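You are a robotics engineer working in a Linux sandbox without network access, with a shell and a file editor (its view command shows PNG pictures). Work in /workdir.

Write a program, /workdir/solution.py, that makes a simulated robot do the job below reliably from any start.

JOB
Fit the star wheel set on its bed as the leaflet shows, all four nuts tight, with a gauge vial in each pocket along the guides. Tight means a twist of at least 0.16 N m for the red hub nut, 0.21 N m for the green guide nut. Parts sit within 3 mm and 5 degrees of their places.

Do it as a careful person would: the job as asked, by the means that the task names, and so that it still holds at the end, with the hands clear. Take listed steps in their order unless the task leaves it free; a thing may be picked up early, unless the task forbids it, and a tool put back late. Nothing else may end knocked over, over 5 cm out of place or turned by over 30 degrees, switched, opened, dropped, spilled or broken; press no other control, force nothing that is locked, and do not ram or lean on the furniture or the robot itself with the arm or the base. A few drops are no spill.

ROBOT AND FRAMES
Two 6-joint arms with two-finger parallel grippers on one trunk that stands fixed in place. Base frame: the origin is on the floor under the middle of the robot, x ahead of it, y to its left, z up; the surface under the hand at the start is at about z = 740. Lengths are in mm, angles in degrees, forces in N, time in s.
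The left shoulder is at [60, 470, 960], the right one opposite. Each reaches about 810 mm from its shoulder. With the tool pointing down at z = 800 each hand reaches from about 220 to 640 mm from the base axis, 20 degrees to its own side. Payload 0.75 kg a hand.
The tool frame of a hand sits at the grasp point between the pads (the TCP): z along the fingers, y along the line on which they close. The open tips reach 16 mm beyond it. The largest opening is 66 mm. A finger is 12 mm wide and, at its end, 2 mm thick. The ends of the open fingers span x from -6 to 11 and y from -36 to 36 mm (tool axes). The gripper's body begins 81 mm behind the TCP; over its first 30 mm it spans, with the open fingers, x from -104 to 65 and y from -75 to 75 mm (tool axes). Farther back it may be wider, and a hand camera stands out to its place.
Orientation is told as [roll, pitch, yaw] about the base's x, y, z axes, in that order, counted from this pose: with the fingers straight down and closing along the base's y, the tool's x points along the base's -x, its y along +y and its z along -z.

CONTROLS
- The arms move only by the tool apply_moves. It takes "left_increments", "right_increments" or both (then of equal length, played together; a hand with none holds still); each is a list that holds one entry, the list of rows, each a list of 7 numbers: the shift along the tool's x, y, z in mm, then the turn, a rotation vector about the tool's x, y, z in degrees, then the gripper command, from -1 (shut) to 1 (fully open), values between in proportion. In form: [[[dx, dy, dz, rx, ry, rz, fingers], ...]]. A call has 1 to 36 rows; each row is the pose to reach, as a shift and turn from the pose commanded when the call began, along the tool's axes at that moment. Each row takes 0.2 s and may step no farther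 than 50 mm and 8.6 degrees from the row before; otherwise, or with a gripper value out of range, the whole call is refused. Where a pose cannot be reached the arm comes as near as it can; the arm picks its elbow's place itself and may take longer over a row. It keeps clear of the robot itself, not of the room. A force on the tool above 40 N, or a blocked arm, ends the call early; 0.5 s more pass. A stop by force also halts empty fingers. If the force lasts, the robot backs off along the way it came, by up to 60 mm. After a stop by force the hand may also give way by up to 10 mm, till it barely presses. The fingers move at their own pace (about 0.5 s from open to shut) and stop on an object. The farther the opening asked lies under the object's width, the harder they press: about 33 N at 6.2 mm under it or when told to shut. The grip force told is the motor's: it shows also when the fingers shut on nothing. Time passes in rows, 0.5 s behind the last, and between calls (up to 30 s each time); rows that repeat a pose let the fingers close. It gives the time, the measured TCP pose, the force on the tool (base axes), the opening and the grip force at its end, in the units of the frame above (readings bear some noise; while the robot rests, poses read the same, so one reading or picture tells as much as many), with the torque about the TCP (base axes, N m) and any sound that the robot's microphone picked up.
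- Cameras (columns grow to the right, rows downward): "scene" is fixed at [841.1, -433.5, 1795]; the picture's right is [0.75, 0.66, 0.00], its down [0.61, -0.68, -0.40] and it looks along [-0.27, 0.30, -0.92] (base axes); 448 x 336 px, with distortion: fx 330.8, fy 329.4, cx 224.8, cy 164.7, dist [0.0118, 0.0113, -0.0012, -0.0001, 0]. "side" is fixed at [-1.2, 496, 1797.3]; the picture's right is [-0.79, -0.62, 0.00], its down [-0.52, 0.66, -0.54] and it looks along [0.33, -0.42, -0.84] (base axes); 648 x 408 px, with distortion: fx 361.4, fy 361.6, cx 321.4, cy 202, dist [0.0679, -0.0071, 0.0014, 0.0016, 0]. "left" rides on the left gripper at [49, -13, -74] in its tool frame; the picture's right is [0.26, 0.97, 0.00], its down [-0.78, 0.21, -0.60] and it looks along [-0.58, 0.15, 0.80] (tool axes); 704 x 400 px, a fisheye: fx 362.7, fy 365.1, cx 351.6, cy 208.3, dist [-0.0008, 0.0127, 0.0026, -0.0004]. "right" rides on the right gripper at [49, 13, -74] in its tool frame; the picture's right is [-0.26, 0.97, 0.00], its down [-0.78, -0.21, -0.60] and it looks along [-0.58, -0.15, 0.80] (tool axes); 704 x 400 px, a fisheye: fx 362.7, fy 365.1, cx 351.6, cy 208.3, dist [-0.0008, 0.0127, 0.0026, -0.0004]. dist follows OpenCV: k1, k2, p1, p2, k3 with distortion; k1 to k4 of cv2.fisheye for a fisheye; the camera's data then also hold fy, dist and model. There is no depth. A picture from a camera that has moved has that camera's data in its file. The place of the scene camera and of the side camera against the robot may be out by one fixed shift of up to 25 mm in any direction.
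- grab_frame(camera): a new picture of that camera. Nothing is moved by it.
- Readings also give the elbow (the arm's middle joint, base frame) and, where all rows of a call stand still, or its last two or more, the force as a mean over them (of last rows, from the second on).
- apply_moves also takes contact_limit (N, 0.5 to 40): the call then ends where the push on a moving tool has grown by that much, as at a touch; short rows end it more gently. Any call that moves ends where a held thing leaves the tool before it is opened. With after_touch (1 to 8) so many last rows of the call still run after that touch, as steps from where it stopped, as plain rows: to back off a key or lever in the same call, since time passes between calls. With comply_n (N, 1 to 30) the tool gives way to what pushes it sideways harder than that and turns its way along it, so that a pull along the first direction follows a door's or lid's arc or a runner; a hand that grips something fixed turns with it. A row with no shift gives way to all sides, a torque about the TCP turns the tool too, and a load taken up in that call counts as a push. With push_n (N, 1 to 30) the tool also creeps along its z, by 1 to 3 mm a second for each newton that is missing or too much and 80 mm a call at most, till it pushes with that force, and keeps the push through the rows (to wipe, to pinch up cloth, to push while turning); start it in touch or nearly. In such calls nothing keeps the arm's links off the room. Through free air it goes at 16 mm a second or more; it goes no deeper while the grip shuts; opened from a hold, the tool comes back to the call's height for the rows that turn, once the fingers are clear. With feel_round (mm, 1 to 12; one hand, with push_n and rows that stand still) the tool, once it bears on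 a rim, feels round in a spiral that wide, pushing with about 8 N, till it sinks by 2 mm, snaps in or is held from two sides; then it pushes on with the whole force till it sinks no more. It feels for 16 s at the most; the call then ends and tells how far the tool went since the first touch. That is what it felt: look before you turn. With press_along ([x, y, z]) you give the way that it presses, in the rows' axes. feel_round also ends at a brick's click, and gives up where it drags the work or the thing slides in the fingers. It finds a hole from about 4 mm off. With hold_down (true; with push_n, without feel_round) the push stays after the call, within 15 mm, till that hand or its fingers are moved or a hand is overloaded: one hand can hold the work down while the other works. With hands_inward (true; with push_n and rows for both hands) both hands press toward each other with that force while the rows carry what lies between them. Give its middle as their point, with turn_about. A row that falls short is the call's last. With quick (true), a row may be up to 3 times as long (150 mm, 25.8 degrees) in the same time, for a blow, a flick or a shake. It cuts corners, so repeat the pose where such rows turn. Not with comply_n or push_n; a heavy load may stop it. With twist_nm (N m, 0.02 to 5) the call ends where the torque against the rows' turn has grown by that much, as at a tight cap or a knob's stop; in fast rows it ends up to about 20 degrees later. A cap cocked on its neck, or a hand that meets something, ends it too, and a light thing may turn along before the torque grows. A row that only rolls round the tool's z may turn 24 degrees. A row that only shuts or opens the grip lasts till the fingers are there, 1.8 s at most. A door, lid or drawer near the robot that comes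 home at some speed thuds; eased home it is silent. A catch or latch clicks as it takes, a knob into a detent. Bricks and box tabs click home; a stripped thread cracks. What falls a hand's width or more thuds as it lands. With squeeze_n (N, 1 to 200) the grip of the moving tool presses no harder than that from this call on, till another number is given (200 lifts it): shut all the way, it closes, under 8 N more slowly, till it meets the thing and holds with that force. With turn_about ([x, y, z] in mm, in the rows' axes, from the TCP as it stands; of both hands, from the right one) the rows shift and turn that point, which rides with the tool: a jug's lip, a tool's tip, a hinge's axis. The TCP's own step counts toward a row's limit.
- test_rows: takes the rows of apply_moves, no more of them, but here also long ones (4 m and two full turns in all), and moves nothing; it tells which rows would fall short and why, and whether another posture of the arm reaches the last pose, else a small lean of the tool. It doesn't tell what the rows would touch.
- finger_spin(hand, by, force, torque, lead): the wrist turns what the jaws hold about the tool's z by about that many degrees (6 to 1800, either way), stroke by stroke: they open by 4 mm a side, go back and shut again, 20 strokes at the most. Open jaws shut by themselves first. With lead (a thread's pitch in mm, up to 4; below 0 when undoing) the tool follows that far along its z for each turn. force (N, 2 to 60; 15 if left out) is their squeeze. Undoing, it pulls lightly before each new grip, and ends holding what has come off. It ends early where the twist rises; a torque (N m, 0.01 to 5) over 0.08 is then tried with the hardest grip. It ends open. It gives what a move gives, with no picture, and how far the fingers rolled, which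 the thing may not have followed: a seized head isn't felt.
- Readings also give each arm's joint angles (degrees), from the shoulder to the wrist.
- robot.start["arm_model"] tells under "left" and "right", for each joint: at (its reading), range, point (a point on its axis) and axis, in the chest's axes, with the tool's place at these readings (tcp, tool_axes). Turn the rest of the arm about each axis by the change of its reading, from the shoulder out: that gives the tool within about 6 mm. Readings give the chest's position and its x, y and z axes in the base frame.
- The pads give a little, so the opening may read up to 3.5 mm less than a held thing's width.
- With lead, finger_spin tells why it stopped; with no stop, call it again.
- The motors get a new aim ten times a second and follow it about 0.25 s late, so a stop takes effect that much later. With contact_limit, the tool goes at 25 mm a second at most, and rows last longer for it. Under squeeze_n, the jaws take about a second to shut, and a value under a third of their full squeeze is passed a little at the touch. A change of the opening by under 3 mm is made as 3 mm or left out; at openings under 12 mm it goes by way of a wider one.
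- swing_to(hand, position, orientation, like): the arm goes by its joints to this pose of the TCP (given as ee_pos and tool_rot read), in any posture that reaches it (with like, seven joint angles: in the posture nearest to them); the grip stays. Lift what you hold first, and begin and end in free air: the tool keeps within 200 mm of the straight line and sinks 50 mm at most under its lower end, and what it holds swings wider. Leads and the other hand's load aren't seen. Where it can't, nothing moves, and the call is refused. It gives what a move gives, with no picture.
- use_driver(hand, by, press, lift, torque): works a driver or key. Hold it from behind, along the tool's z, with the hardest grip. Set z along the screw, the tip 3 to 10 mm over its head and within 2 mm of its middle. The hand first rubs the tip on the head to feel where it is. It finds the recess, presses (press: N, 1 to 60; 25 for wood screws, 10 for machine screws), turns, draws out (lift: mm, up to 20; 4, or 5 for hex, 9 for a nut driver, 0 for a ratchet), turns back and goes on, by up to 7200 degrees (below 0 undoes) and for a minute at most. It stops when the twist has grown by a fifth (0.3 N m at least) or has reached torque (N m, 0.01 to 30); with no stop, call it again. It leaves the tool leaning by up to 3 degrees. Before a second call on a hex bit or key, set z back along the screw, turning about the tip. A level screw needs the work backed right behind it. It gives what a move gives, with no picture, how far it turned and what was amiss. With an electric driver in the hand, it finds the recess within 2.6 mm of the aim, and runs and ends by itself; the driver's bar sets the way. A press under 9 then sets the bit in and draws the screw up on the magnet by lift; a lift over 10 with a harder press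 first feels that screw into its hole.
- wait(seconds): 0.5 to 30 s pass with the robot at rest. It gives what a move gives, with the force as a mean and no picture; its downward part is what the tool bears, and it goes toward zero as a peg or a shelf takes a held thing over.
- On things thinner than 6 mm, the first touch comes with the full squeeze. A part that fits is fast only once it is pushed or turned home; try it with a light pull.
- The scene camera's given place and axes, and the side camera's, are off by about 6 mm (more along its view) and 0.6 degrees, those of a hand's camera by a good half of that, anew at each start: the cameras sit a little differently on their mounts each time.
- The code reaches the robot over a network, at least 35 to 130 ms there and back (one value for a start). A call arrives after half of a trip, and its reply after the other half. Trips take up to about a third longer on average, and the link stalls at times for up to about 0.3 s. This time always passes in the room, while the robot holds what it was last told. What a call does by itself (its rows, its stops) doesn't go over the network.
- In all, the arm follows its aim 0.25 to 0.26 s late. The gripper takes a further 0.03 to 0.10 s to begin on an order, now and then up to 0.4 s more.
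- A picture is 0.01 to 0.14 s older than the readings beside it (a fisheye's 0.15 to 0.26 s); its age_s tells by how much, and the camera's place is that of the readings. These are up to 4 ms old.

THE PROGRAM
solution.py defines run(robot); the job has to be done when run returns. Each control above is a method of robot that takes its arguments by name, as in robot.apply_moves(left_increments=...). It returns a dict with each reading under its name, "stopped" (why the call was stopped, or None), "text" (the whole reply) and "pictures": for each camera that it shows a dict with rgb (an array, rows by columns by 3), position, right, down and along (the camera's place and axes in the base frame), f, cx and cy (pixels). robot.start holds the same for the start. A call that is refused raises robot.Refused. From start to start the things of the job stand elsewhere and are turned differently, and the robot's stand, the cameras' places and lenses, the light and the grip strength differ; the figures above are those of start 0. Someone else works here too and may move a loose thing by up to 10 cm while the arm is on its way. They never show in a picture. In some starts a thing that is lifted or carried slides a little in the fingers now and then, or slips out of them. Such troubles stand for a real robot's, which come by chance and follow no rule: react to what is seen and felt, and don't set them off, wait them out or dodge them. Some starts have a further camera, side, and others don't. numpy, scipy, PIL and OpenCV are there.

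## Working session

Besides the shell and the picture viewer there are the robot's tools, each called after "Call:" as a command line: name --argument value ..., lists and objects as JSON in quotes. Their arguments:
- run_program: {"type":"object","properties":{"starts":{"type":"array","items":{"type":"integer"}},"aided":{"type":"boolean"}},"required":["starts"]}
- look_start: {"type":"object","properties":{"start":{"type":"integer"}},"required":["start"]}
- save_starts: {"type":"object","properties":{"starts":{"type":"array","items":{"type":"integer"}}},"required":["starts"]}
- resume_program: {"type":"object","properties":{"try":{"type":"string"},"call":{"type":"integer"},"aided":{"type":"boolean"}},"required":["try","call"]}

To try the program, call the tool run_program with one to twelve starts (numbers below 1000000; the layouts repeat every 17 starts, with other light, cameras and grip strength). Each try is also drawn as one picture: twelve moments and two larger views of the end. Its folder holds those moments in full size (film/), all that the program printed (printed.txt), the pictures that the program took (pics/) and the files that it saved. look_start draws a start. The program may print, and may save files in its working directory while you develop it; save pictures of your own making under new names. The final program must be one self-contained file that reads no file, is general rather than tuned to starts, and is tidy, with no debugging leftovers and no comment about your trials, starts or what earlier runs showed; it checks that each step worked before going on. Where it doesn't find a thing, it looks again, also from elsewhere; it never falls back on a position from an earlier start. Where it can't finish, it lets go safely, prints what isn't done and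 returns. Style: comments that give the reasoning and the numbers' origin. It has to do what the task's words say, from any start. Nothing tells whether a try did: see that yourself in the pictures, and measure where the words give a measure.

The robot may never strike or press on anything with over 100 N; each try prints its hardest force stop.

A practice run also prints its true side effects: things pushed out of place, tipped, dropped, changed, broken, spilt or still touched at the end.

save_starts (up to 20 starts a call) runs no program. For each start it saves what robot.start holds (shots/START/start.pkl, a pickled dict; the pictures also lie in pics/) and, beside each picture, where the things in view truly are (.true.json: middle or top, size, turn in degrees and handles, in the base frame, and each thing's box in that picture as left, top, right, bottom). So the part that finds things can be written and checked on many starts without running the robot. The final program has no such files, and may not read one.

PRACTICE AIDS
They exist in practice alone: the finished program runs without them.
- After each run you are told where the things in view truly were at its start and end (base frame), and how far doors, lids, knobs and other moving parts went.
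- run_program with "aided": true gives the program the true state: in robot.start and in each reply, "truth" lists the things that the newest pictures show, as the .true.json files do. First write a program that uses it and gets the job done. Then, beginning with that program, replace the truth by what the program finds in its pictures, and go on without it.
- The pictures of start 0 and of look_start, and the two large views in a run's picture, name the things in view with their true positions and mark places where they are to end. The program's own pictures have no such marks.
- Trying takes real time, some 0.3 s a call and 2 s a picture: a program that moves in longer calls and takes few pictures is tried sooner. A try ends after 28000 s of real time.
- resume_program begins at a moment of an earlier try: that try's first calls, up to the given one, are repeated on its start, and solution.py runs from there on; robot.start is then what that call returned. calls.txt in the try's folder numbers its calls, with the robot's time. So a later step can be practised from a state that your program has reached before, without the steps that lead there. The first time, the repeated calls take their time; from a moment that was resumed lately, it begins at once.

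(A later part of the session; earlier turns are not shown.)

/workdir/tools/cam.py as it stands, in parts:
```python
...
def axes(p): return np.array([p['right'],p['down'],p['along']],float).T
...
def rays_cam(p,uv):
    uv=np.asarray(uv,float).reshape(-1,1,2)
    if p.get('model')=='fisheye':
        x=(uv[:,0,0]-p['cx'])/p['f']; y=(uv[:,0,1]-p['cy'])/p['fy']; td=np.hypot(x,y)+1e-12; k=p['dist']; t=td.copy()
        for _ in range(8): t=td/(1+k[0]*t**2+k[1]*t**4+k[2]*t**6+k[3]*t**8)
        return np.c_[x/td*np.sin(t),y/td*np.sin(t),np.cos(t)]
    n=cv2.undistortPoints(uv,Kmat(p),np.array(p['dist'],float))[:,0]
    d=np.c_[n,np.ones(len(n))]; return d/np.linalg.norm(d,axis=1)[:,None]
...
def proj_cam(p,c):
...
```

View /workdir/view/a.png

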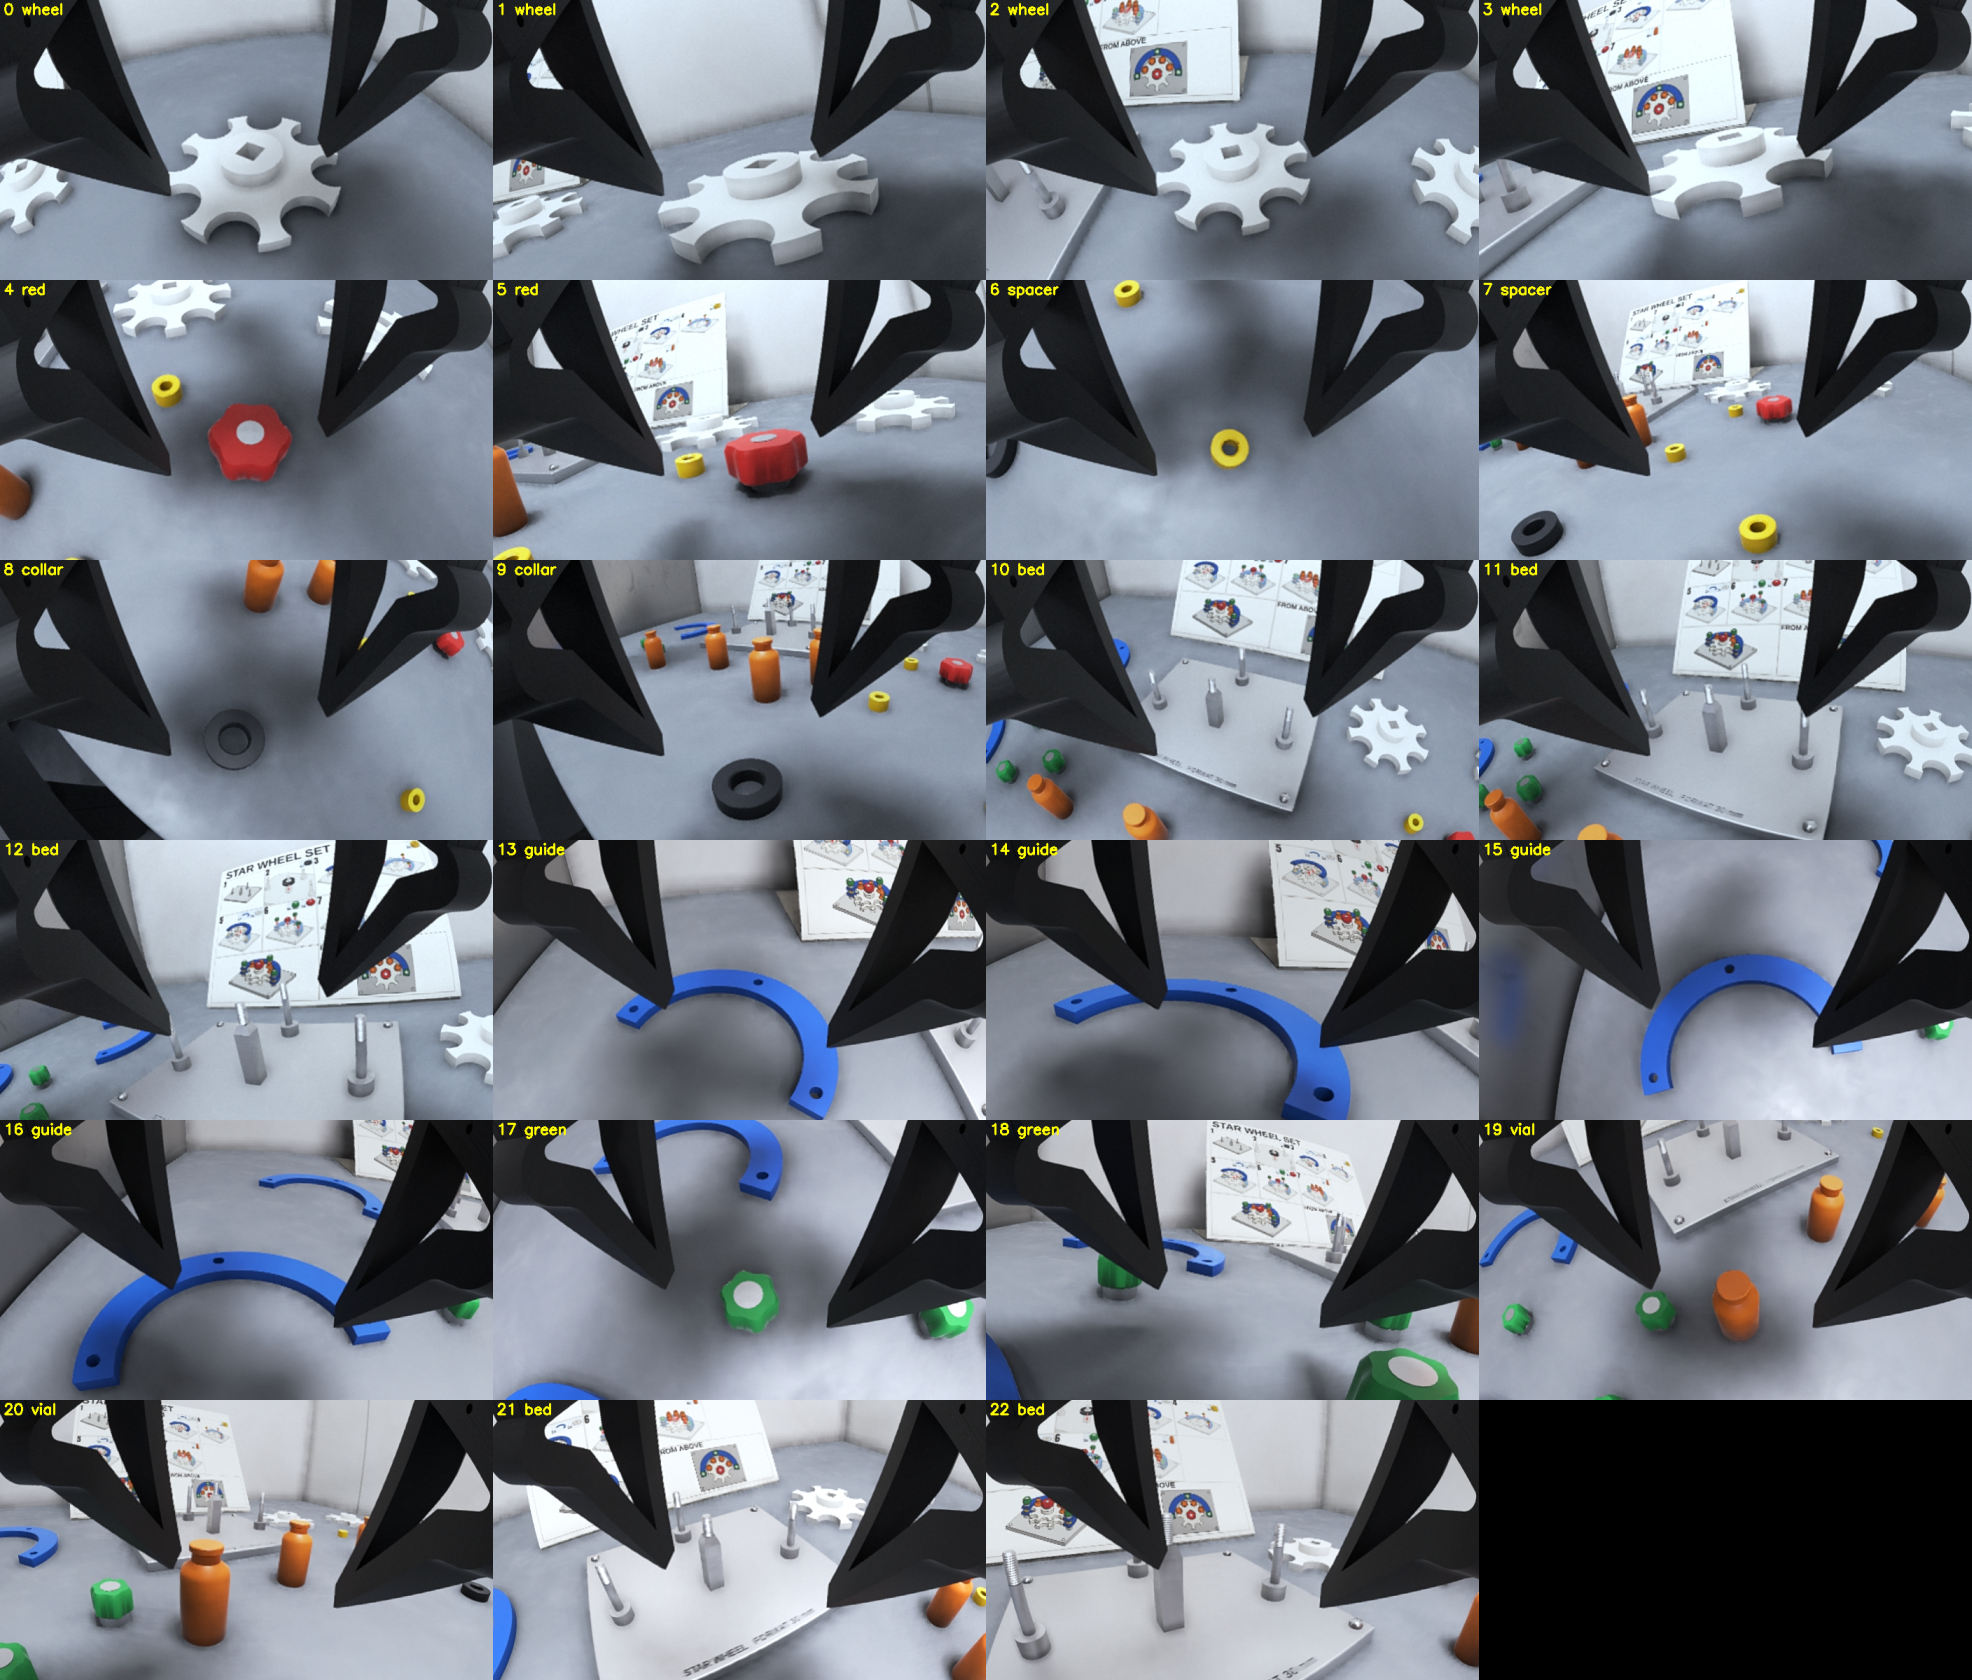

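```bash
cd /workdir && python3 - <<'E'
import pickle,cv2,numpy as np
L=pickle.load(open('runs/008_start0/log.pkl','rb'))
def crop(i,cx,cy,r,S=480):
    im=L[i]['pic']['rgb'][::-1,::-1,::-1]; im=cv2.copyMakeBorder(im,200,200,200,200,0)
    return cv2.resize(im[cy-r+200:cy+r+200,cx-r+200:cx+r+200],(S,S),interpolation=cv2.INTER_CUBIC)
c=[crop(4,357,230,75),crop(5,390,255,75),crop(17,368,258,55),crop(20,160,285,50),crop(20,293,275,85),crop(7,378,355,36),crop(9,364,325,60),crop(0,360,240,70)]
cv2.imwrite('view/a.png',np.vstack([np.hstack(c[:4]),np.hstack(c[4:])]))
E
```

```text
(no output)
```

View /workdir/view/a.png

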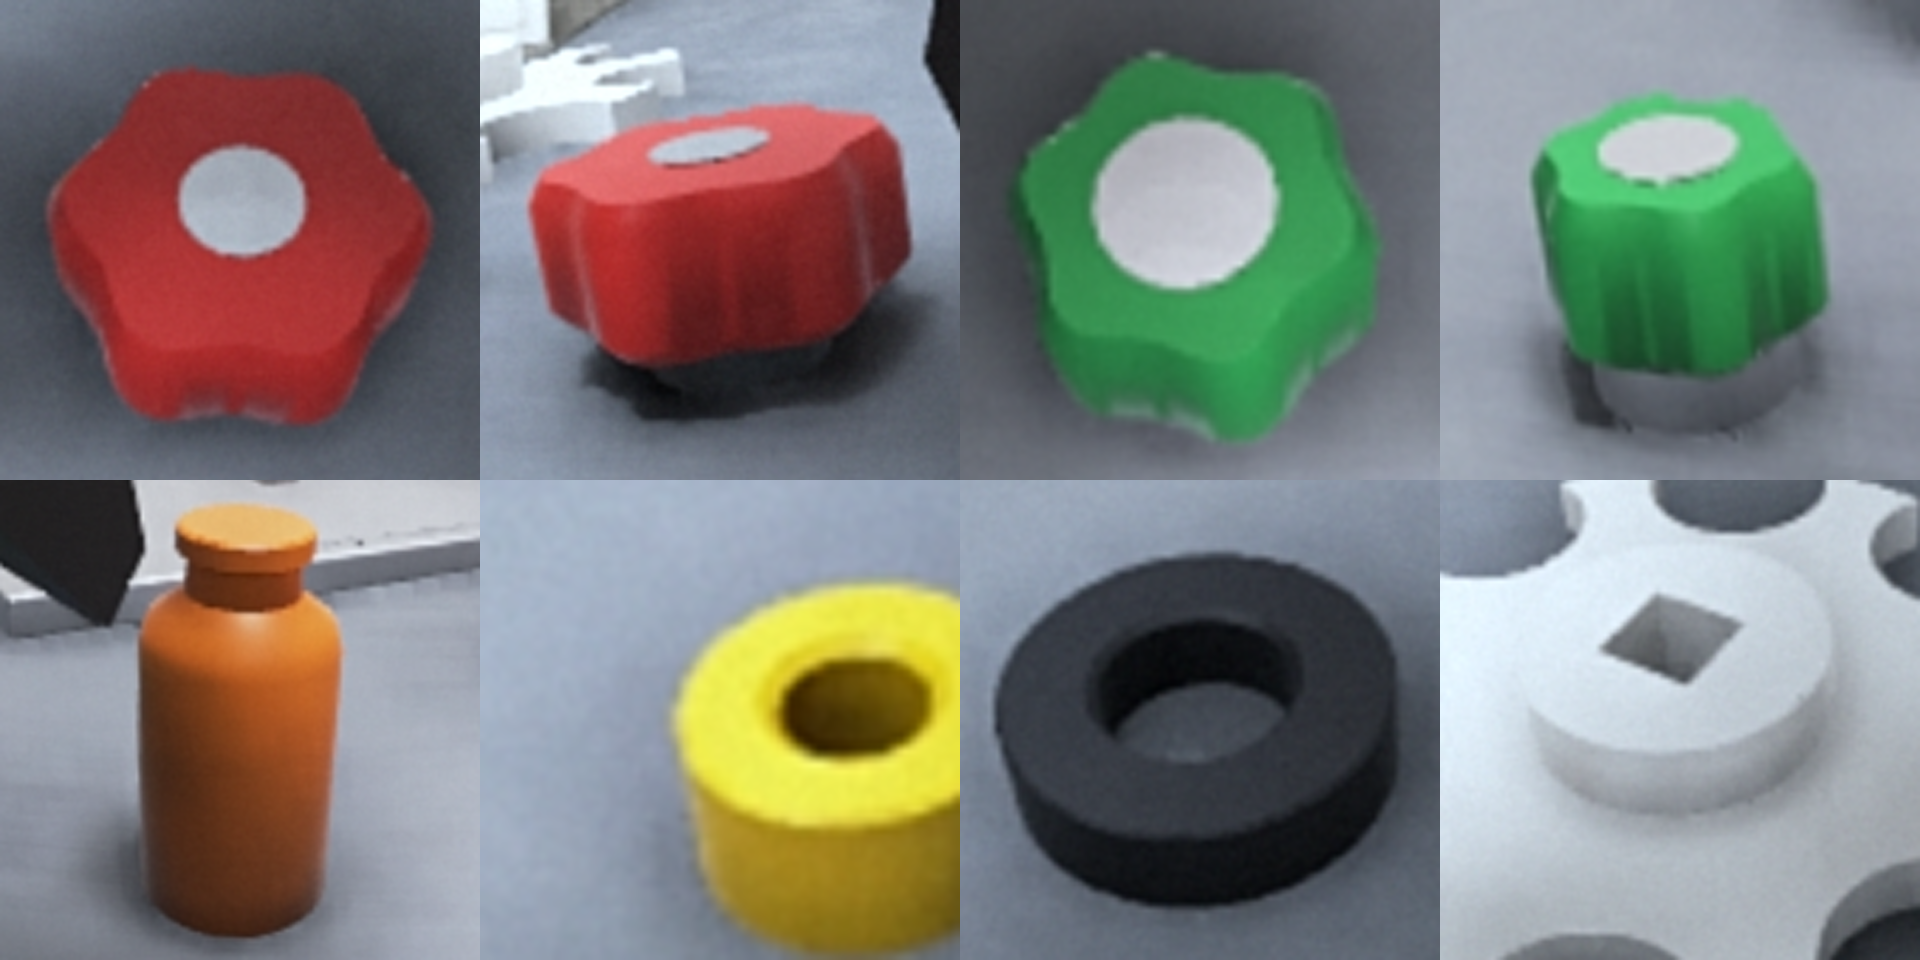

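```bash
cd /workdir && python3 - <<'E'
import pickle,cv2,numpy as np
L=pickle.load(open('runs/006_start0/log.pkl','rb'))
G=[e for e in L if e['tag']=='grip']
ims=[]
for e in (G[4],G[1]):
    im=e['pic']['rgb'][...,::-1].astype(float)
    im=(255*(im/255)**0.45).astype(np.uint8)
    im=cv2.resize(im,None,fx=2,fy=2,interpolation=cv2.INTER_CUBIC)
    for x in range(0,704,50): cv2.line(im,(2*x,0),(2*x,8),(0,0,255),1); cv2.putText(im,str(x),(2*x,20),0,.4,(0,0,255),1)
    for y in range(0,400,50): cv2.line(im,(0,2*y),(8,2*y),(0,0,255),1); cv2.putText(im,str(y),(10,2*y+4),0,.4,(0,0,255),1)
    ims.append(im); print(e['w'])
cv2.imwrite('view/a.png',np.vstack(ims))
E
```

```text
65.9
33.0
```

View /workdir/view/a.png

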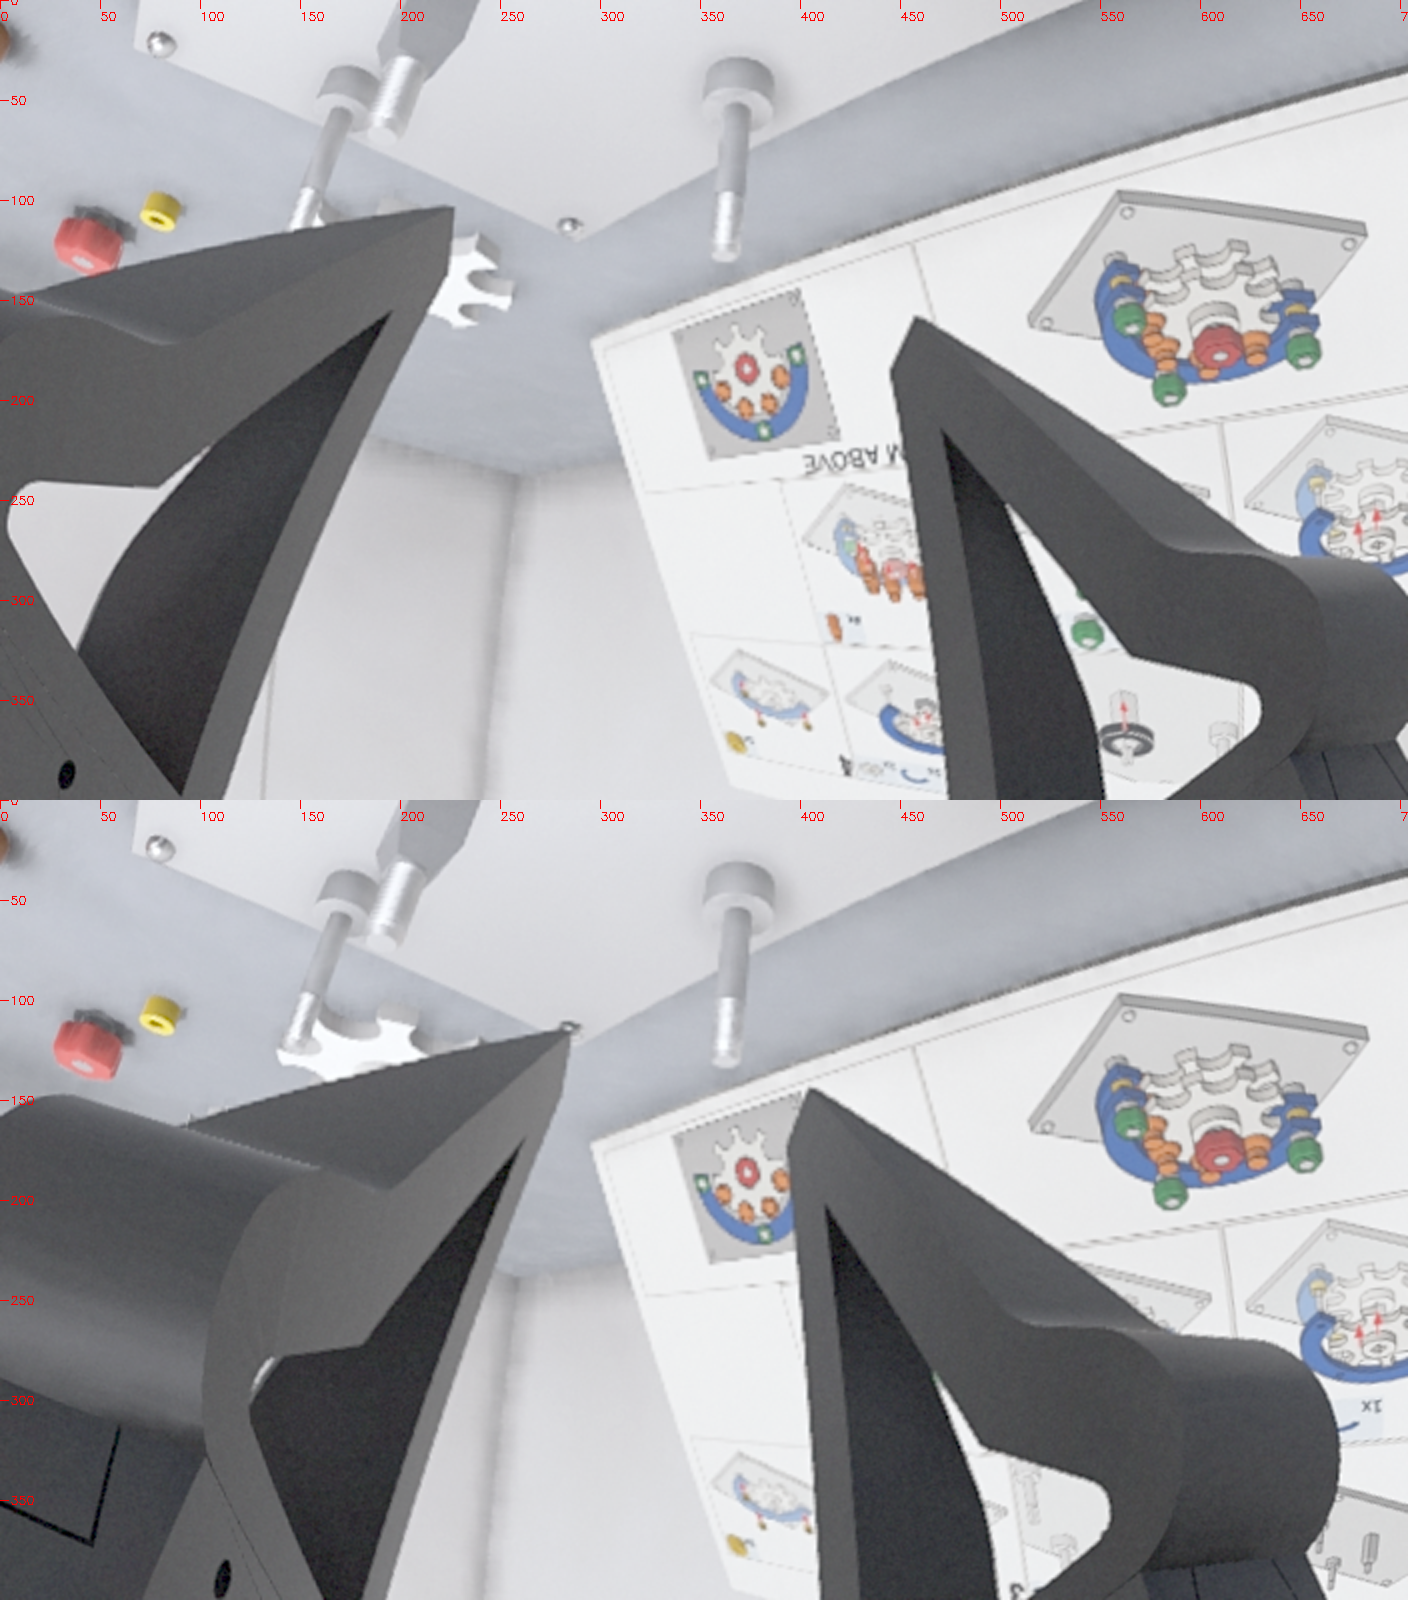

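```bash
cd /workdir && cat > dev/t.py <<'E'
exec(open('dev/kin.py').read())
import sys; sys.path.insert(0,'tools')
from cam import *
from scipy.optimize import least_squares
L=pickle.load(open('runs/006_start0/log.pkl','rb'))
e=[e for e in L if e['tag']=='grip'][4]; p=e['pic']
Rc=e['R'].T@axes(p); pc=e['R'].T@(p['position']-e['p']); print(Rc.round(4).tolist(),pc)
obs={'A':[(226.5,104),(458,158),(285.5,114),(404.5,143.5)],'B':[(223.5,134),(445.5,185),(280.5,143),(394,172)],'C':[(195.5,155),(472,215),(262,169),(412.5,202)],'D':[(80,244),(565,328),(183,272),(490,322)],'E':[(88,172),(585,274),(194,195),(508,261)]}
ws=[(-1,65.9),(1,65.9),(-1,33),(1,33)]
def res(x):
    out=[]
    for k,(n,o) in enumerate(obs.items()):
        X=x[1+3*k:4+3*k]
        for (s,w),uv in zip(ws,o):
            P=np.array([X[0],s*(w/2+X[1])+x[0],X[2]]); out+=list(proj_cam(p,(P-pc)@Rc)-uv)
    return np.array(out)
r=least_squares(res,np.zeros(16)); print(r.x[0],r.x[1:].reshape(-1,3),np.abs(r.fun).max())
def inner(uv,s,w,dy=0):
    d=rays_cam(p,[uv])[0]@Rc.T; y=s*(w/2+dy)+r.x[0]; return pc+d*(y-pc[1])/d[1]
for uv in [(474,399),(462,300),(585,274),(625,277),(650,290),(661,320),(657,350),(645,375),(625,399)]: print(uv,inner(uv,1,65.9,-0.3))
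print(inner((111.5,399),-1,65.9,-.3))
E
python3 dev/t.py
```

```text
[[0.2579, -0.7746, -0.5775], [0.9662, 0.2069, 0.154], [0.0002, -0.5977, 0.8018]] [ 48.59 -12.25 -75.2 ]
-3.0739841087118096 [[  8.84   0.52  15.38]
 [ -0.4    0.43  15.13]
 [  3.18   1.9   -4.33]
 [ 11.78   5.45 -45.44]
 [ 20.47   5.31 -40.57]] 2.049137368163713
(474, 399) [-11.77  29.58 -46.84]
(462, 300) [ -7.8   29.58 -23.36]
(585, 274) [ 24.02  29.58 -44.82]
(625, 277) [ 29.27  29.58 -50.48]
(650, 290) [ 31.27  29.58 -54.63]
(661, 320) [ 30.42  29.58 -58.62]
(657, 350) [ 28.04  29.58 -61.17]
(645, 375) [ 25.08  29.58 -62.69]
(625, 399) [ 21.06  29.58 -63.66]
[ -8.81 -35.72 -58.42]
```

```bash
mkdir -p /workdir/src && cd /workdir && cat > src/10_geometry.py <<'E'
# ---------------------------------------------------------------------------------------------
# Frames.  A pose is a 4 x 4 matrix, lengths are in mm and angles in degrees.
# ---------------------------------------------------------------------------------------------

X, Y, Z = np.eye(3)
TOOL_DOWN = np.diag([-1.0, 1.0, -1.0])  # the tool's axes at roll = pitch = yaw = 0


def turn(vector):
    return Rotation.from_rotvec(vector, degrees=True).as_matrix()


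def turn_of(matrix):
    return Rotation.from_matrix(matrix).as_rotvec(degrees=True)


def about(axis, angle):
    """The turn about the x (0), y (1) or z (2) axis."""
    c, s = math.cos(math.radians(angle)), math.sin(math.radians(angle))
    i, j = (axis + 1) % 3, (axis + 2) % 3
    matrix = np.eye(3)
    matrix[i, i], matrix[i, j], matrix[j, i], matrix[j, j] = c, -s, s, c
    return matrix


def pose(place=(0, 0, 0), axes=None):
    frame = np.eye(4)
    frame[:3, 3] = place
    if axes is not None:
        frame[:3, :3] = axes
    return frame


def upright(x, y, z, yaw=0.0):
    return pose((x, y, z), about(2, yaw))


def inverse(frame):
    return pose(-frame[:3, :3].T @ frame[:3, 3], frame[:3, :3].T)


def moved(frame, points):
    return np.asarray(points, float) @ frame[:3, :3].T + frame[:3, 3]


def shifted(frame, by):
    return pose(frame[:3, 3] + by, frame[:3, :3])


def nudge(six):
    """The pose of a shift (first three numbers) and a rotation vector (last three)."""
    return pose(six[:3], turn(six[3:]))


def gap(goal, now):
    """The shift and the turn, in the outer frame's axes, that lead from one pose to another."""
    return np.r_[goal[:3, 3] - now[:3, 3], turn_of(goal[:3, :3] @ now[:3, :3].T)]


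def yaw_of(frame):
    return math.degrees(math.atan2(frame[1, 0] - frame[0, 1], frame[0, 0] + frame[1, 1]))


def tilt_of(frame):
    return math.degrees(math.acos(np.clip(frame[2, 2], -1, 1)))


def bearing(vector):
    return math.degrees(math.atan2(vector[1], vector[0]))


def heading(angle):
    return about(2, angle)[:, 0]


def wrap(angle, period=360.0):
    return (angle + period / 2) % period - period / 2


def unit(vectors):
    return vectors / (np.linalg.norm(vectors, axis=-1, keepdims=True) + 1e-12)


def length(vector):
    return float(np.linalg.norm(vector))


E
cat > src/20_shapes.py <<'E'
# ---------------------------------------------------------------------------------------------
# Solids: their edges as a camera sees them, and what they hide.
# ---------------------------------------------------------------------------------------------

def arc(radius, start=0.0, end=360.0, middle=(0, 0), count=48):
    angles = np.radians(np.linspace(start, end, count, endpoint=abs(end - start) < 360))
    return np.c_[np.cos(angles), np.sin(angles)] * radius + middle


def box(x0, x1, y0, y1):
    return np.array([(x0, y0), (x1, y0), (x1, y1), (x0, y1)], float)


class Solid:
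    """An anticlockwise outline, scaled along z by a profile of (scale, z), with upright holes."""

    CELL = 0.25  # of the raster that tells how far a point lies from the outline
    RIM = 40  # that raster's border, in cells

    def __init__(self, outline, profile, holes=(), at=(0, 0), spacing=1.0):
        self.at = np.array([*at, 0.0])
        self.scales, self.heights = np.array(profile, float).T
        self.size = self.scales.max()
        walls = [self._wall(outline, self.scales, self.heights, spacing)]
        for hole in holes:
            walls.append(self._wall(hole[::-1], np.ones(2), self.heights[[0, -1]], spacing))
        self.edges = np.vstack(walls)
        self.edges[:, :3] += self.at
        self.low = np.r_[outline.min(0) * self.size, self.heights[0]]
        self.high = np.r_[outline.max(0) * self.size, self.heights[-1]]
        self.corner = self.low[:2] - self.RIM * self.CELL
        cells = ((self.high[:2] - self.low[:2]) / self.CELL).astype(int) + 2 * self.RIM
        mask = np.zeros(cells[::-1], np.uint8)
        for k, line in enumerate([outline * self.size, *holes]):
            cv2.fillPoly(mask, [np.round((line - self.corner) / self.CELL * 16).astype(np.int32)], int(k == 0), shift=4)
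        self.field = self.CELL * (cv2.distanceTransform(1 - mask, cv2.DIST_L2, 5) - cv2.distanceTransform(mask, cv2.DIST_L2, 5))

    @staticmethod
    def _wall(outline, scales, heights, spacing):
        """Samples of the wall's mesh edges: point, step along the edge, both faces' normals."""
        rings = np.array([np.c_[outline * s, np.full(len(outline), z)] for s, z in zip(scales, heights)])
        ahead = np.roll(rings, -1, 1)
        faces = unit(np.cross(ahead[:-1] + ahead[1:] - rings[:-1] - rings[1:], rings[1:] + ahead[1:] - rings[:-1] - ahead[:-1]))
        cap = np.tile(Z, (1, len(outline), 1))
        capped = np.concatenate([-cap, faces, cap])
        around = np.concatenate([rings, ahead - rings, capped[:-1], capped[1:]], 2).reshape(-1, 12)
        upward = np.concatenate([rings[:-1], rings[1:] - rings[:-1], np.roll(faces, 1, 1), faces], 2).reshape(-1, 12)
        edges = np.vstack([around, upward])
        counts = np.ceil(np.linalg.norm(edges[:, 3:6], axis=1) / spacing).astype(int)
        samples = np.repeat(edges, counts, 0)
        samples[:, 3:6] /= np.repeat(counts, counts)[:, None]
        samples[:, :3] += samples[:, 3:6] * (np.concatenate([np.arange(n) for n in counts]) + 0.5)[:, None]
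        return samples

    def distance(self, points):
        """About how far points lie outside the solid (below 0: inside)."""
        points = points - self.at
        scale = np.interp(points[..., 2], self.heights, self.scales) / self.size
        cell = (points[..., :2] / scale[..., None] - self.corner) / self.CELL
        kept = np.clip(cell, 0, np.array(self.field.shape[::-1]) - 1)
        index = (kept + 0.5).astype(int)
        aside = scale * (self.field[index[..., 1], index[..., 0]] + self.CELL * np.linalg.norm(cell - kept, axis=-1))
        above = np.maximum(self.heights[0] - points[..., 2], points[..., 2] - self.heights[-1])
        return np.where((aside > 0) & (above > 0), np.hypot(aside, above), np.maximum(aside, above))

    def hides(self, eye, points):
        """Whether the solid lies between the eye and each point."""
        way = eye - points
        safe = np.where(np.abs(way) < 1e-9, 1e-9, way)
        ends = np.stack([(self.low + self.at - points) / safe, (self.high + self.at - points) / safe])
        enter, leave = np.maximum(ends.min(0).max(1), 0), np.minimum(ends.max(0).min(1), 1)
        hidden = enter < leave
        if hidden.any():
            steps = np.linspace(enter[hidden], leave[hidden], 20, axis=1)[..., None]
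            hidden[hidden] = (self.distance(points[hidden, None] + way[hidden, None] * steps) < -0.5).any(1)
        return hidden


def lathe(profile, bore=None, at=(0, 0)):
    """A turned solid from (radius, z) pairs."""
    return Solid(arc(1.0), profile, [arc(bore, count=32)] if bore else [], at)


class Shape:
    """A rigid thing made of solids, its origin in the middle of its underside."""

    SHARP = math.cos(math.radians(50))  # flatter creases show too faintly to be relied on

    def __init__(self, *solids):
        self.solids = solids
        self.edges = np.vstack([solid.edges for solid in solids])
        self.sharp = (self.edges[:, 6:9] * self.edges[:, 9:12]).sum(1) < self.SHARP

    def contours(self, eye):
        """Points and steps of the outlines and creases that face the eye."""
        sight = eye - self.edges[:, :3]
        first, second = (self.edges[:, 6:9] * sight).sum(1) > 0, (self.edges[:, 9:12] * sight).sum(1) > 0
        return self.edges[(first != second) | (self.sharp & first), :6]

    def hides(self, eye, points):
        return np.any([solid.hides(eye, points) for solid in self.solids], 0)

    def distance(self, points):
        return np.min([solid.distance(points) for solid in self.solids], 0)


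E
cat > src/30_vision.py <<'E'
# ---------------------------------------------------------------------------------------------
# Pictures, and fitting known shapes to their edges.
# ---------------------------------------------------------------------------------------------

class View:
    """One picture with its lens.  Points are given in the camera's own frame."""

    BINS = 8  # of the edges' directions

    def __init__(self, picture):
        self.rgb = picture["rgb"]
        self.focal = np.array([picture["f"], picture.get("fy", picture["f"])])
        self.centre = np.array([picture["cx"], picture["cy"]])
        self.dist = np.array(picture.get("dist", np.zeros(5)), float)
        self.fisheye = picture.get("model") == "fisheye"
        self.told = pose(picture["position"], Rotation.from_matrix(np.array([picture[k] for k in ("right", "down", "along")]).T).as_matrix())
        self.size = np.array(self.rgb.shape[1::-1])
        self.blind = np.zeros(self.rgb.shape[:2], bool)  # where the hand's own fingers are
        self.smooth = cv2.GaussianBlur(self.rgb.astype(np.float32), (0, 0), 0.8)

    def pixels(self, points):
        k = self.dist
        if self.fisheye:
            off = np.hypot(points[..., 0], points[..., 1]) + 1e-9
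            angle = np.arctan2(off, points[..., 2])
            bent = angle * np.polyval([k[3], k[2], k[1], k[0], 1], np.minimum(angle, 1.4) ** 2)
            return self.centre + self.focal * points[..., :2] * (bent / off)[..., None]
        x, y = (points[..., i] / np.maximum(points[..., 2], 1e-6) for i in (0, 1))
        r2 = x * x + y * y
        gain = np.polyval([k[4], k[1], k[0], 1], np.minimum(r2, 3))
        return self.centre + self.focal * np.stack([x * gain + 2 * k[2] * x * y + k[3] * (r2 + 2 * x * x),
                                                    y * gain + 2 * k[3] * x * y + k[2] * (r2 + 2 * y * y)], -1)

    def rays(self, pixels):
        pixels = np.array(pixels, float).reshape(-1, 1, 2)
        lens = np.array([[self.focal[0], 0, self.centre[0]], [0, self.focal[1], self.centre[1]], [0, 0, 1]])
        flat = (cv2.fisheye if self.fisheye else cv2).undistortPoints(pixels, lens, self.dist)[:, 0]
        return unit(np.c_[flat, np.ones(len(flat))])

    def open_at(self, pixels, margin=3):
        """Whether pixels lie in the picture and clear of the fingers."""
        inside = ((pixels >= margin) & (pixels < self.size - 1 - margin)).all(-1)
        return inside & ~self.at(self.blind, pixels)

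    def at(self, image, pixels):
        index = np.clip(np.round(pixels), 0, self.size - 1).astype(int)
        return image[index[..., 1], index[..., 0]]

    @cached_property
    def slopes(self):
        return [cv2.Sobel(self.smooth, cv2.CV_32F, dx, 1 - dx, scale=1 / 8) for dx in (1, 0)]

    @cached_property
    def grain(self):
        """The slope that noise alone gives: most of a picture is plain table and wall."""
        return max(0.35, float(np.median(np.sqrt((self.slopes[0] ** 2 + self.slopes[1] ** 2).mean(2))[~self.blind])))

    @cached_property
    def edge_maps(self):
        """For each direction, how near an edge of that direction is, less the clutter around."""
        gx, gy = self.slopes
        xx, yy, xy = (cv2.GaussianBlur(m.mean(2), (0, 0), 0.7) for m in (gx * gx, gy * gy, gx * gy))
        angle, strength = 0.5 * np.arctan2(2 * xy, xx - yy), np.sqrt(np.hypot(xx - yy, 2 * xy))
        v, u = np.indices(angle.shape, np.float32)
        ridge = (strength > 2 * self.grain) & ~self.blind
        for side in (-1, 1):
            ridge &= strength >= cv2.remap(strength, u + side * np.cos(angle), v + side * np.sin(angle), cv2.INTER_LINEAR)
        maps = []
        for k in range(self.BINS):
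            chosen = ridge & (np.abs(wrap(angle - k * np.pi / self.BINS, np.pi)) < np.pi / self.BINS)
            near = np.exp(-cv2.distanceTransform((~chosen).astype(np.uint8), cv2.DIST_L2, 3) ** 2 / (2 * 2.5 ** 2))
            maps.append(near - cv2.blur(near, (25, 25)))
        return np.array(maps)

    def edges_across(self, pixels, normals, reach):
        """Offsets and weights of the edges met along each normal within reach pixels."""
        offsets = np.arange(-reach - 1, reach + 1.1, 0.5)
        spots = (pixels[:, None] + normals[:, None] * offsets[:, None]).astype(np.float32)
        tangents = (normals[:, ::-1] * (-1, 1)).astype(np.float32)[:, None]
        gx, gy = (sum(cv2.remap(slope, spots + side * tangents, None, cv2.INTER_CUBIC, borderMode=cv2.BORDER_REPLICATE)
                      for side in (-1.5, 0, 1.5)) / 3 for slope in self.slopes)
        nx, ny = normals[:, 0, None, None], normals[:, 1, None, None]
        across, along = np.sqrt(((gx * nx + gy * ny) ** 2).mean(2)), np.sqrt(((gy * nx - gx * ny) ** 2).mean(2))
        before, here, after = across[:, :-2], across[:, 1:-1], across[:, 2:]
        peak = (here > before) & (here >= after) & (along[:, 1:-1] < 0.6 * here) & self.open_at(spots[:, 1:-1], 2)
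        place = offsets[1:-1] + 0.25 * (before - after) / np.minimum(before - 2 * here + after, -1e-6) * peak
        # Faint edges count nearly as much as strong ones once they stand out of the grain, but
        # the halo of a strong edge right beside them does not.
        weight = peak * here ** 2 / (here ** 2 + (2.5 * self.grain) ** 2) * np.sqrt(here / (maximum_filter1d(here, 13, axis=1) + 1e-6))
        best = np.argsort(-weight, 1)[:, :6]
        return np.take_along_axis(place, best, 1), np.take_along_axis(weight, best, 1)


Fit = namedtuple("Fit", "pose score share seen spread")


def sighted(view, things, blockers=(), most=900):
    """The visible contour samples of (shape, pose in the camera) pairs: points and steps."""
    found = []
    for shape, frame in things:
        edges = shape.contours(inverse(frame)[:3, 3])
        found.append(np.c_[moved(frame, edges[:, :3]), edges[:, 3:] @ frame[:3, :3].T])
    found = np.vstack(found)
    found = found[view.open_at(view.pixels(found[:, :3])) & (found[:, 2] > 10)]
    # One sample in two pixels of contour is all the picture holds.
    run = np.cumsum(np.linalg.norm(view.pixels(found[:, :3] + found[:, 3:]) - view.pixels(found[:, :3]), axis=1))
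    if len(found):
        found = found[np.unique((run / max(2.0, run[-1] / (1.5 * most))).astype(int), return_index=True)[1]]
    for shape, frame in [*things, *blockers]:
        back = inverse(frame)
        found = found[~shape.hides(back[:3, 3], moved(back, found[:, :3]))]
    return found[:, :3], found[:, 3:]


def fit(view, things, guess, sigma, pivot=None, blockers=(), search=0, tries=4):
    """Fits a rigid group of (shape, pose in the group) pairs to the picture's edges.

    guess is the group's pose in the camera.  It may be off by sigma (three shifts, three turns)
    in the frame pivot, which is the group's own if left out.  With search, the best shifts of up
    to so many pixels are tried as starts.  The result holds the pose, its score, the share of
    the contour that lies on edges, the number of samples and the remaining sigma.
    """
    pivot = guess if pivot is None else pivot
    sigma = np.array(sigma, float)

    def placed(state):
        return pivot @ nudge(state * sigma) @ inverse(pivot)

    def sample(state):
        """The contour at this state, its points taken back to the guess."""
        change = placed(state)
        points, steps = sighted(view, [(shape, change @ guess @ frame) for shape, frame in things], blockers)
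        return moved(inverse(change), points), steps @ change[:3, :3]

    def linear(state, points, steps):
        change = placed(state)
        pixels = view.pixels(moved(change, points))
        normals = unit(view.pixels(moved(change, points + 0.1 * steps)) - pixels)[:, ::-1] * (-1, 1)
        flow = np.stack([view.pixels(moved(placed(state + 0.01 * e), points)) - pixels for e in np.eye(6)], -1) / 0.01
        return pixels, normals, flow

    def refine(state, contour, widths):
        pixels, normals, flow = linear(state, *contour)
        slope = (flow * normals[..., None]).sum(1)
        offsets, weights = view.edges_across(pixels, normals, math.ceil(2.2 * widths[0]))
        step = np.zeros(6)
        for width in widths:
            for _ in range(4):
                # Each sample is drawn to the edges near it; 0.15 stands for "no edge here".
                pull = weights * np.exp(-0.5 * ((offsets - (slope @ step)[:, None]) / width) ** 2)
                trust = pull.sum(1) / (pull.sum(1) + 0.15)
                target = (pull * offsets).sum(1) / (pull.sum(1) + 1e-9)
                # Neighbouring samples err alike, so each counts for a fifth.
                weighted = slope.T * (0.2 * trust / width ** 2)
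                information = weighted @ slope + np.eye(6)
                step = np.linalg.solve(information, weighted @ target - state)
        support = (weights * np.exp(-0.5 * (offsets - (slope @ step)[:, None]) ** 2)).max(1)
        state = state + step
        return state, 0.2 * support.sum() - 0.1 * state @ state, support, information

    failed = Fit(guess, -np.inf, 0.0, 0, sigma)
    starts = [np.zeros(6)]
    contour = sample(starts[0])
    if len(contour[0]) < 12:
        return failed
    if search:
        pixels, normals, flow = linear(starts[0], *contour)
        grid = np.arange(-search, search + 1, 2)
        shifts = np.stack(np.meshgrid(grid, grid), -1)
        bins = np.round(np.arctan2(normals[:, 1], normals[:, 0]) / np.pi * view.BINS).astype(int) % view.BINS
        spots = np.clip(np.round(pixels).astype(int) + shifts[:, :, None], 0, view.size - 1)
        votes = view.edge_maps[bins, spots[..., 1], spots[..., 0]].sum(-1)
        peaks = np.argwhere(votes == cv2.dilate(votes, np.ones((3, 3))))
        peaks = peaks[np.argsort(-votes[tuple(peaks.T)])[:tries]]
        flow = flow.reshape(-1, 6)
        solve = np.linalg.solve(flow.T @ flow / len(pixels) + 4 * np.eye(6), flow.T / len(pixels))
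        starts += [solve @ np.tile(shifts[tuple(peak)], len(pixels)) for peak in peaks]
    results = []
    for state in starts:
        state = refine(state, contour, (4.0, 3.0))[0]
        results.append(refine(state, contour, (2.5, 1.8, 1.2)))
    state = max(results, key=lambda result: result[1])[0]
    for widths in ((2.0, 1.4, 1.0), (1.0, 0.8)):
        contour = sample(state)
        if len(contour[0]) < 12:
            return failed
        state, score, support, information = refine(state, contour, widths)
    spread = np.sqrt(np.diag(np.linalg.inv(information))) * sigma
    return Fit(placed(state) @ guess, score, float(support.mean()), len(support), spread)


E
cat > src/00_head.py <<'E'
"""Fits the star wheel set on its bed."""
import math
from collections import namedtuple
from functools import cached_property

import cv2
import numpy as np
from scipy.ndimage import maximum_filter1d
from scipy.spatial.transform import Rotation


E
cat > dev/lib.py <<'E'
import glob,pickle,sys,time
for f in sorted(glob.glob('/workdir/src/[0-9]*.py')): exec(compile(open(f).read(),f,'exec'))
np.set_printoptions(precision=2,suppress=True,linewidth=200)
def draw(view,things,blockers=(),sc=2,col=(0,255,255),im=None,most=3000):
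    if im is None:
        im=cv2.resize(view.rgb[...,::-1],None,fx=sc,fy=sc,interpolation=cv2.INTER_CUBIC).copy()
        m=cv2.resize(view.blind.astype(np.uint8),None,fx=sc,fy=sc,interpolation=cv2.INTER_NEAREST)>0; im[m,2]=np.maximum(im[m,2],70)
    if things:
        p,_=sighted(view,things,blockers,most)
        for u,v in view.pixels(p): cv2.circle(im,(int(((u+.5)*sc-.5)*16),int(((v+.5)*sc-.5)*16)),10,col,-1,cv2.LINE_AA,4)
    return im
def sheet(ims,cols,name='view/a.png',flip=True,labels=None):
    ims=[(i[::-1,::-1] if flip else i).copy() for i in ims]
    for k,i in enumerate(ims): cv2.putText(i,str(labels[k] if labels else k),(5,20),0,0.6,(0,255,0),2)
    h=max(i.shape[0] for i in ims); w=max(i.shape[1] for i in ims)
    ims=[cv2.copyMakeBorder(i,0,h-i.shape[0],0,w-i.shape[1],0) for i in ims]
    while len(ims)%cols: ims.append(ims[0]*0)
    cv2.imwrite(name,np.vstack([np.hstack(ims[i:i+cols]) for i in range(0,len(ims),cols)]))
E
cat > dev/t.py <<'E'
exec(open('dev/lib.py').read())
def bed(g):
    posts=[(0,g['R']),(g['R'],0),(0,-g['R'])]
    S=[Solid(box(g['x0'],g['x1'],-g['hy'],g['hy']),[(1,-g['th']),(1,0)],spacing=1.5)]
    for p in posts:
        S+= [lathe([(g['rs'],0),(g['rs'],g['hs'])],at=p), lathe([(g['rp'],g['hs']),(g['rp'],g['hp']-1),(g['rp']-1,g['hp'])],at=p)]
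    S+=[Solid(box(-1,1,-1,1),[(g['a'],0),(g['a'],g['ha']),(g['b'],g['hb'])]), lathe([(g['rt'],g['hb']),(g['rt'],g['ht']-1),(g['rt']-1,g['ht'])])]
    return Shape(*S)
G=dict(R=88,x0=-76,x1=116,hy=118,th=10,rs=10,hs=12,rp=4,hp=58,a=8,ha=52,b=5,hb=60,rt=4,ht=75)
B=bed(G)
L=[e for e in pickle.load(open('runs/008_start0/log.pkl','rb')) if e['tag']=='bed']+[e for e in pickle.load(open('runs/006_start0/log.pkl','rb')) if e['tag']=='bed'][3:5]
ims=[]
for e in L[:]:
    v=View(e['pic']); v.blind=cv2.dilate((v.smooth.max(2)<62).astype(np.uint8),np.ones((7,7)))>0
    T=inverse(v.told)@upright(605,10,750)
    im=draw(v,[(B,T)],sc=1,col=(0,0,255),most=600)
    t=time.time(); f=fit(v,[(B,np.eye(4))],T,[8,8,8,2,2,2],pivot=pose((0,0,90)),search=40)
    print(time.time()-t,f.score,f.share,f.seen,gap(v.told@f.pose,upright(605,10,750)))
    ims.append(draw(v,[(B,f.pose)],im=im,sc=1,most=600))
sheet(ims,2)
E
python3 dev/t.py
```

```text
0.276475191116333 90.77632525719136 0.5349674399007297 860 [ 4.19 33.24  6.44  1.53 -1.12  4.27]
0.23554587364196777 92.2168700825128 0.4783181192512187 975 [ 5.95 24.76 10.   -0.21 -1.67  2.75]
0.2234640121459961 85.49190622532215 0.4571828187421233 946 [13.72 17.7  10.73 -0.34 -1.72  2.92]
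0.2421102523803711 84.61336875972837 0.42503833437895383 1009 [-0.03 20.83 -5.73 -2.48  0.76  2.4 ]
0.26014113426208496 38.68600392758286 0.18493497247874563 1059 [11.07  9.97  7.44 -0.46 -1.73  2.44]
0.19783329963684082 56.520028300324654 0.3931478437965725 728 [ 5.66 15.35  4.53 -0.49  1.39  3.15]
0.23685812950134277 44.94585657662817 0.214156976859464 1080 [13.63 10.46  6.77 -2.74 -4.45  4.41]
```

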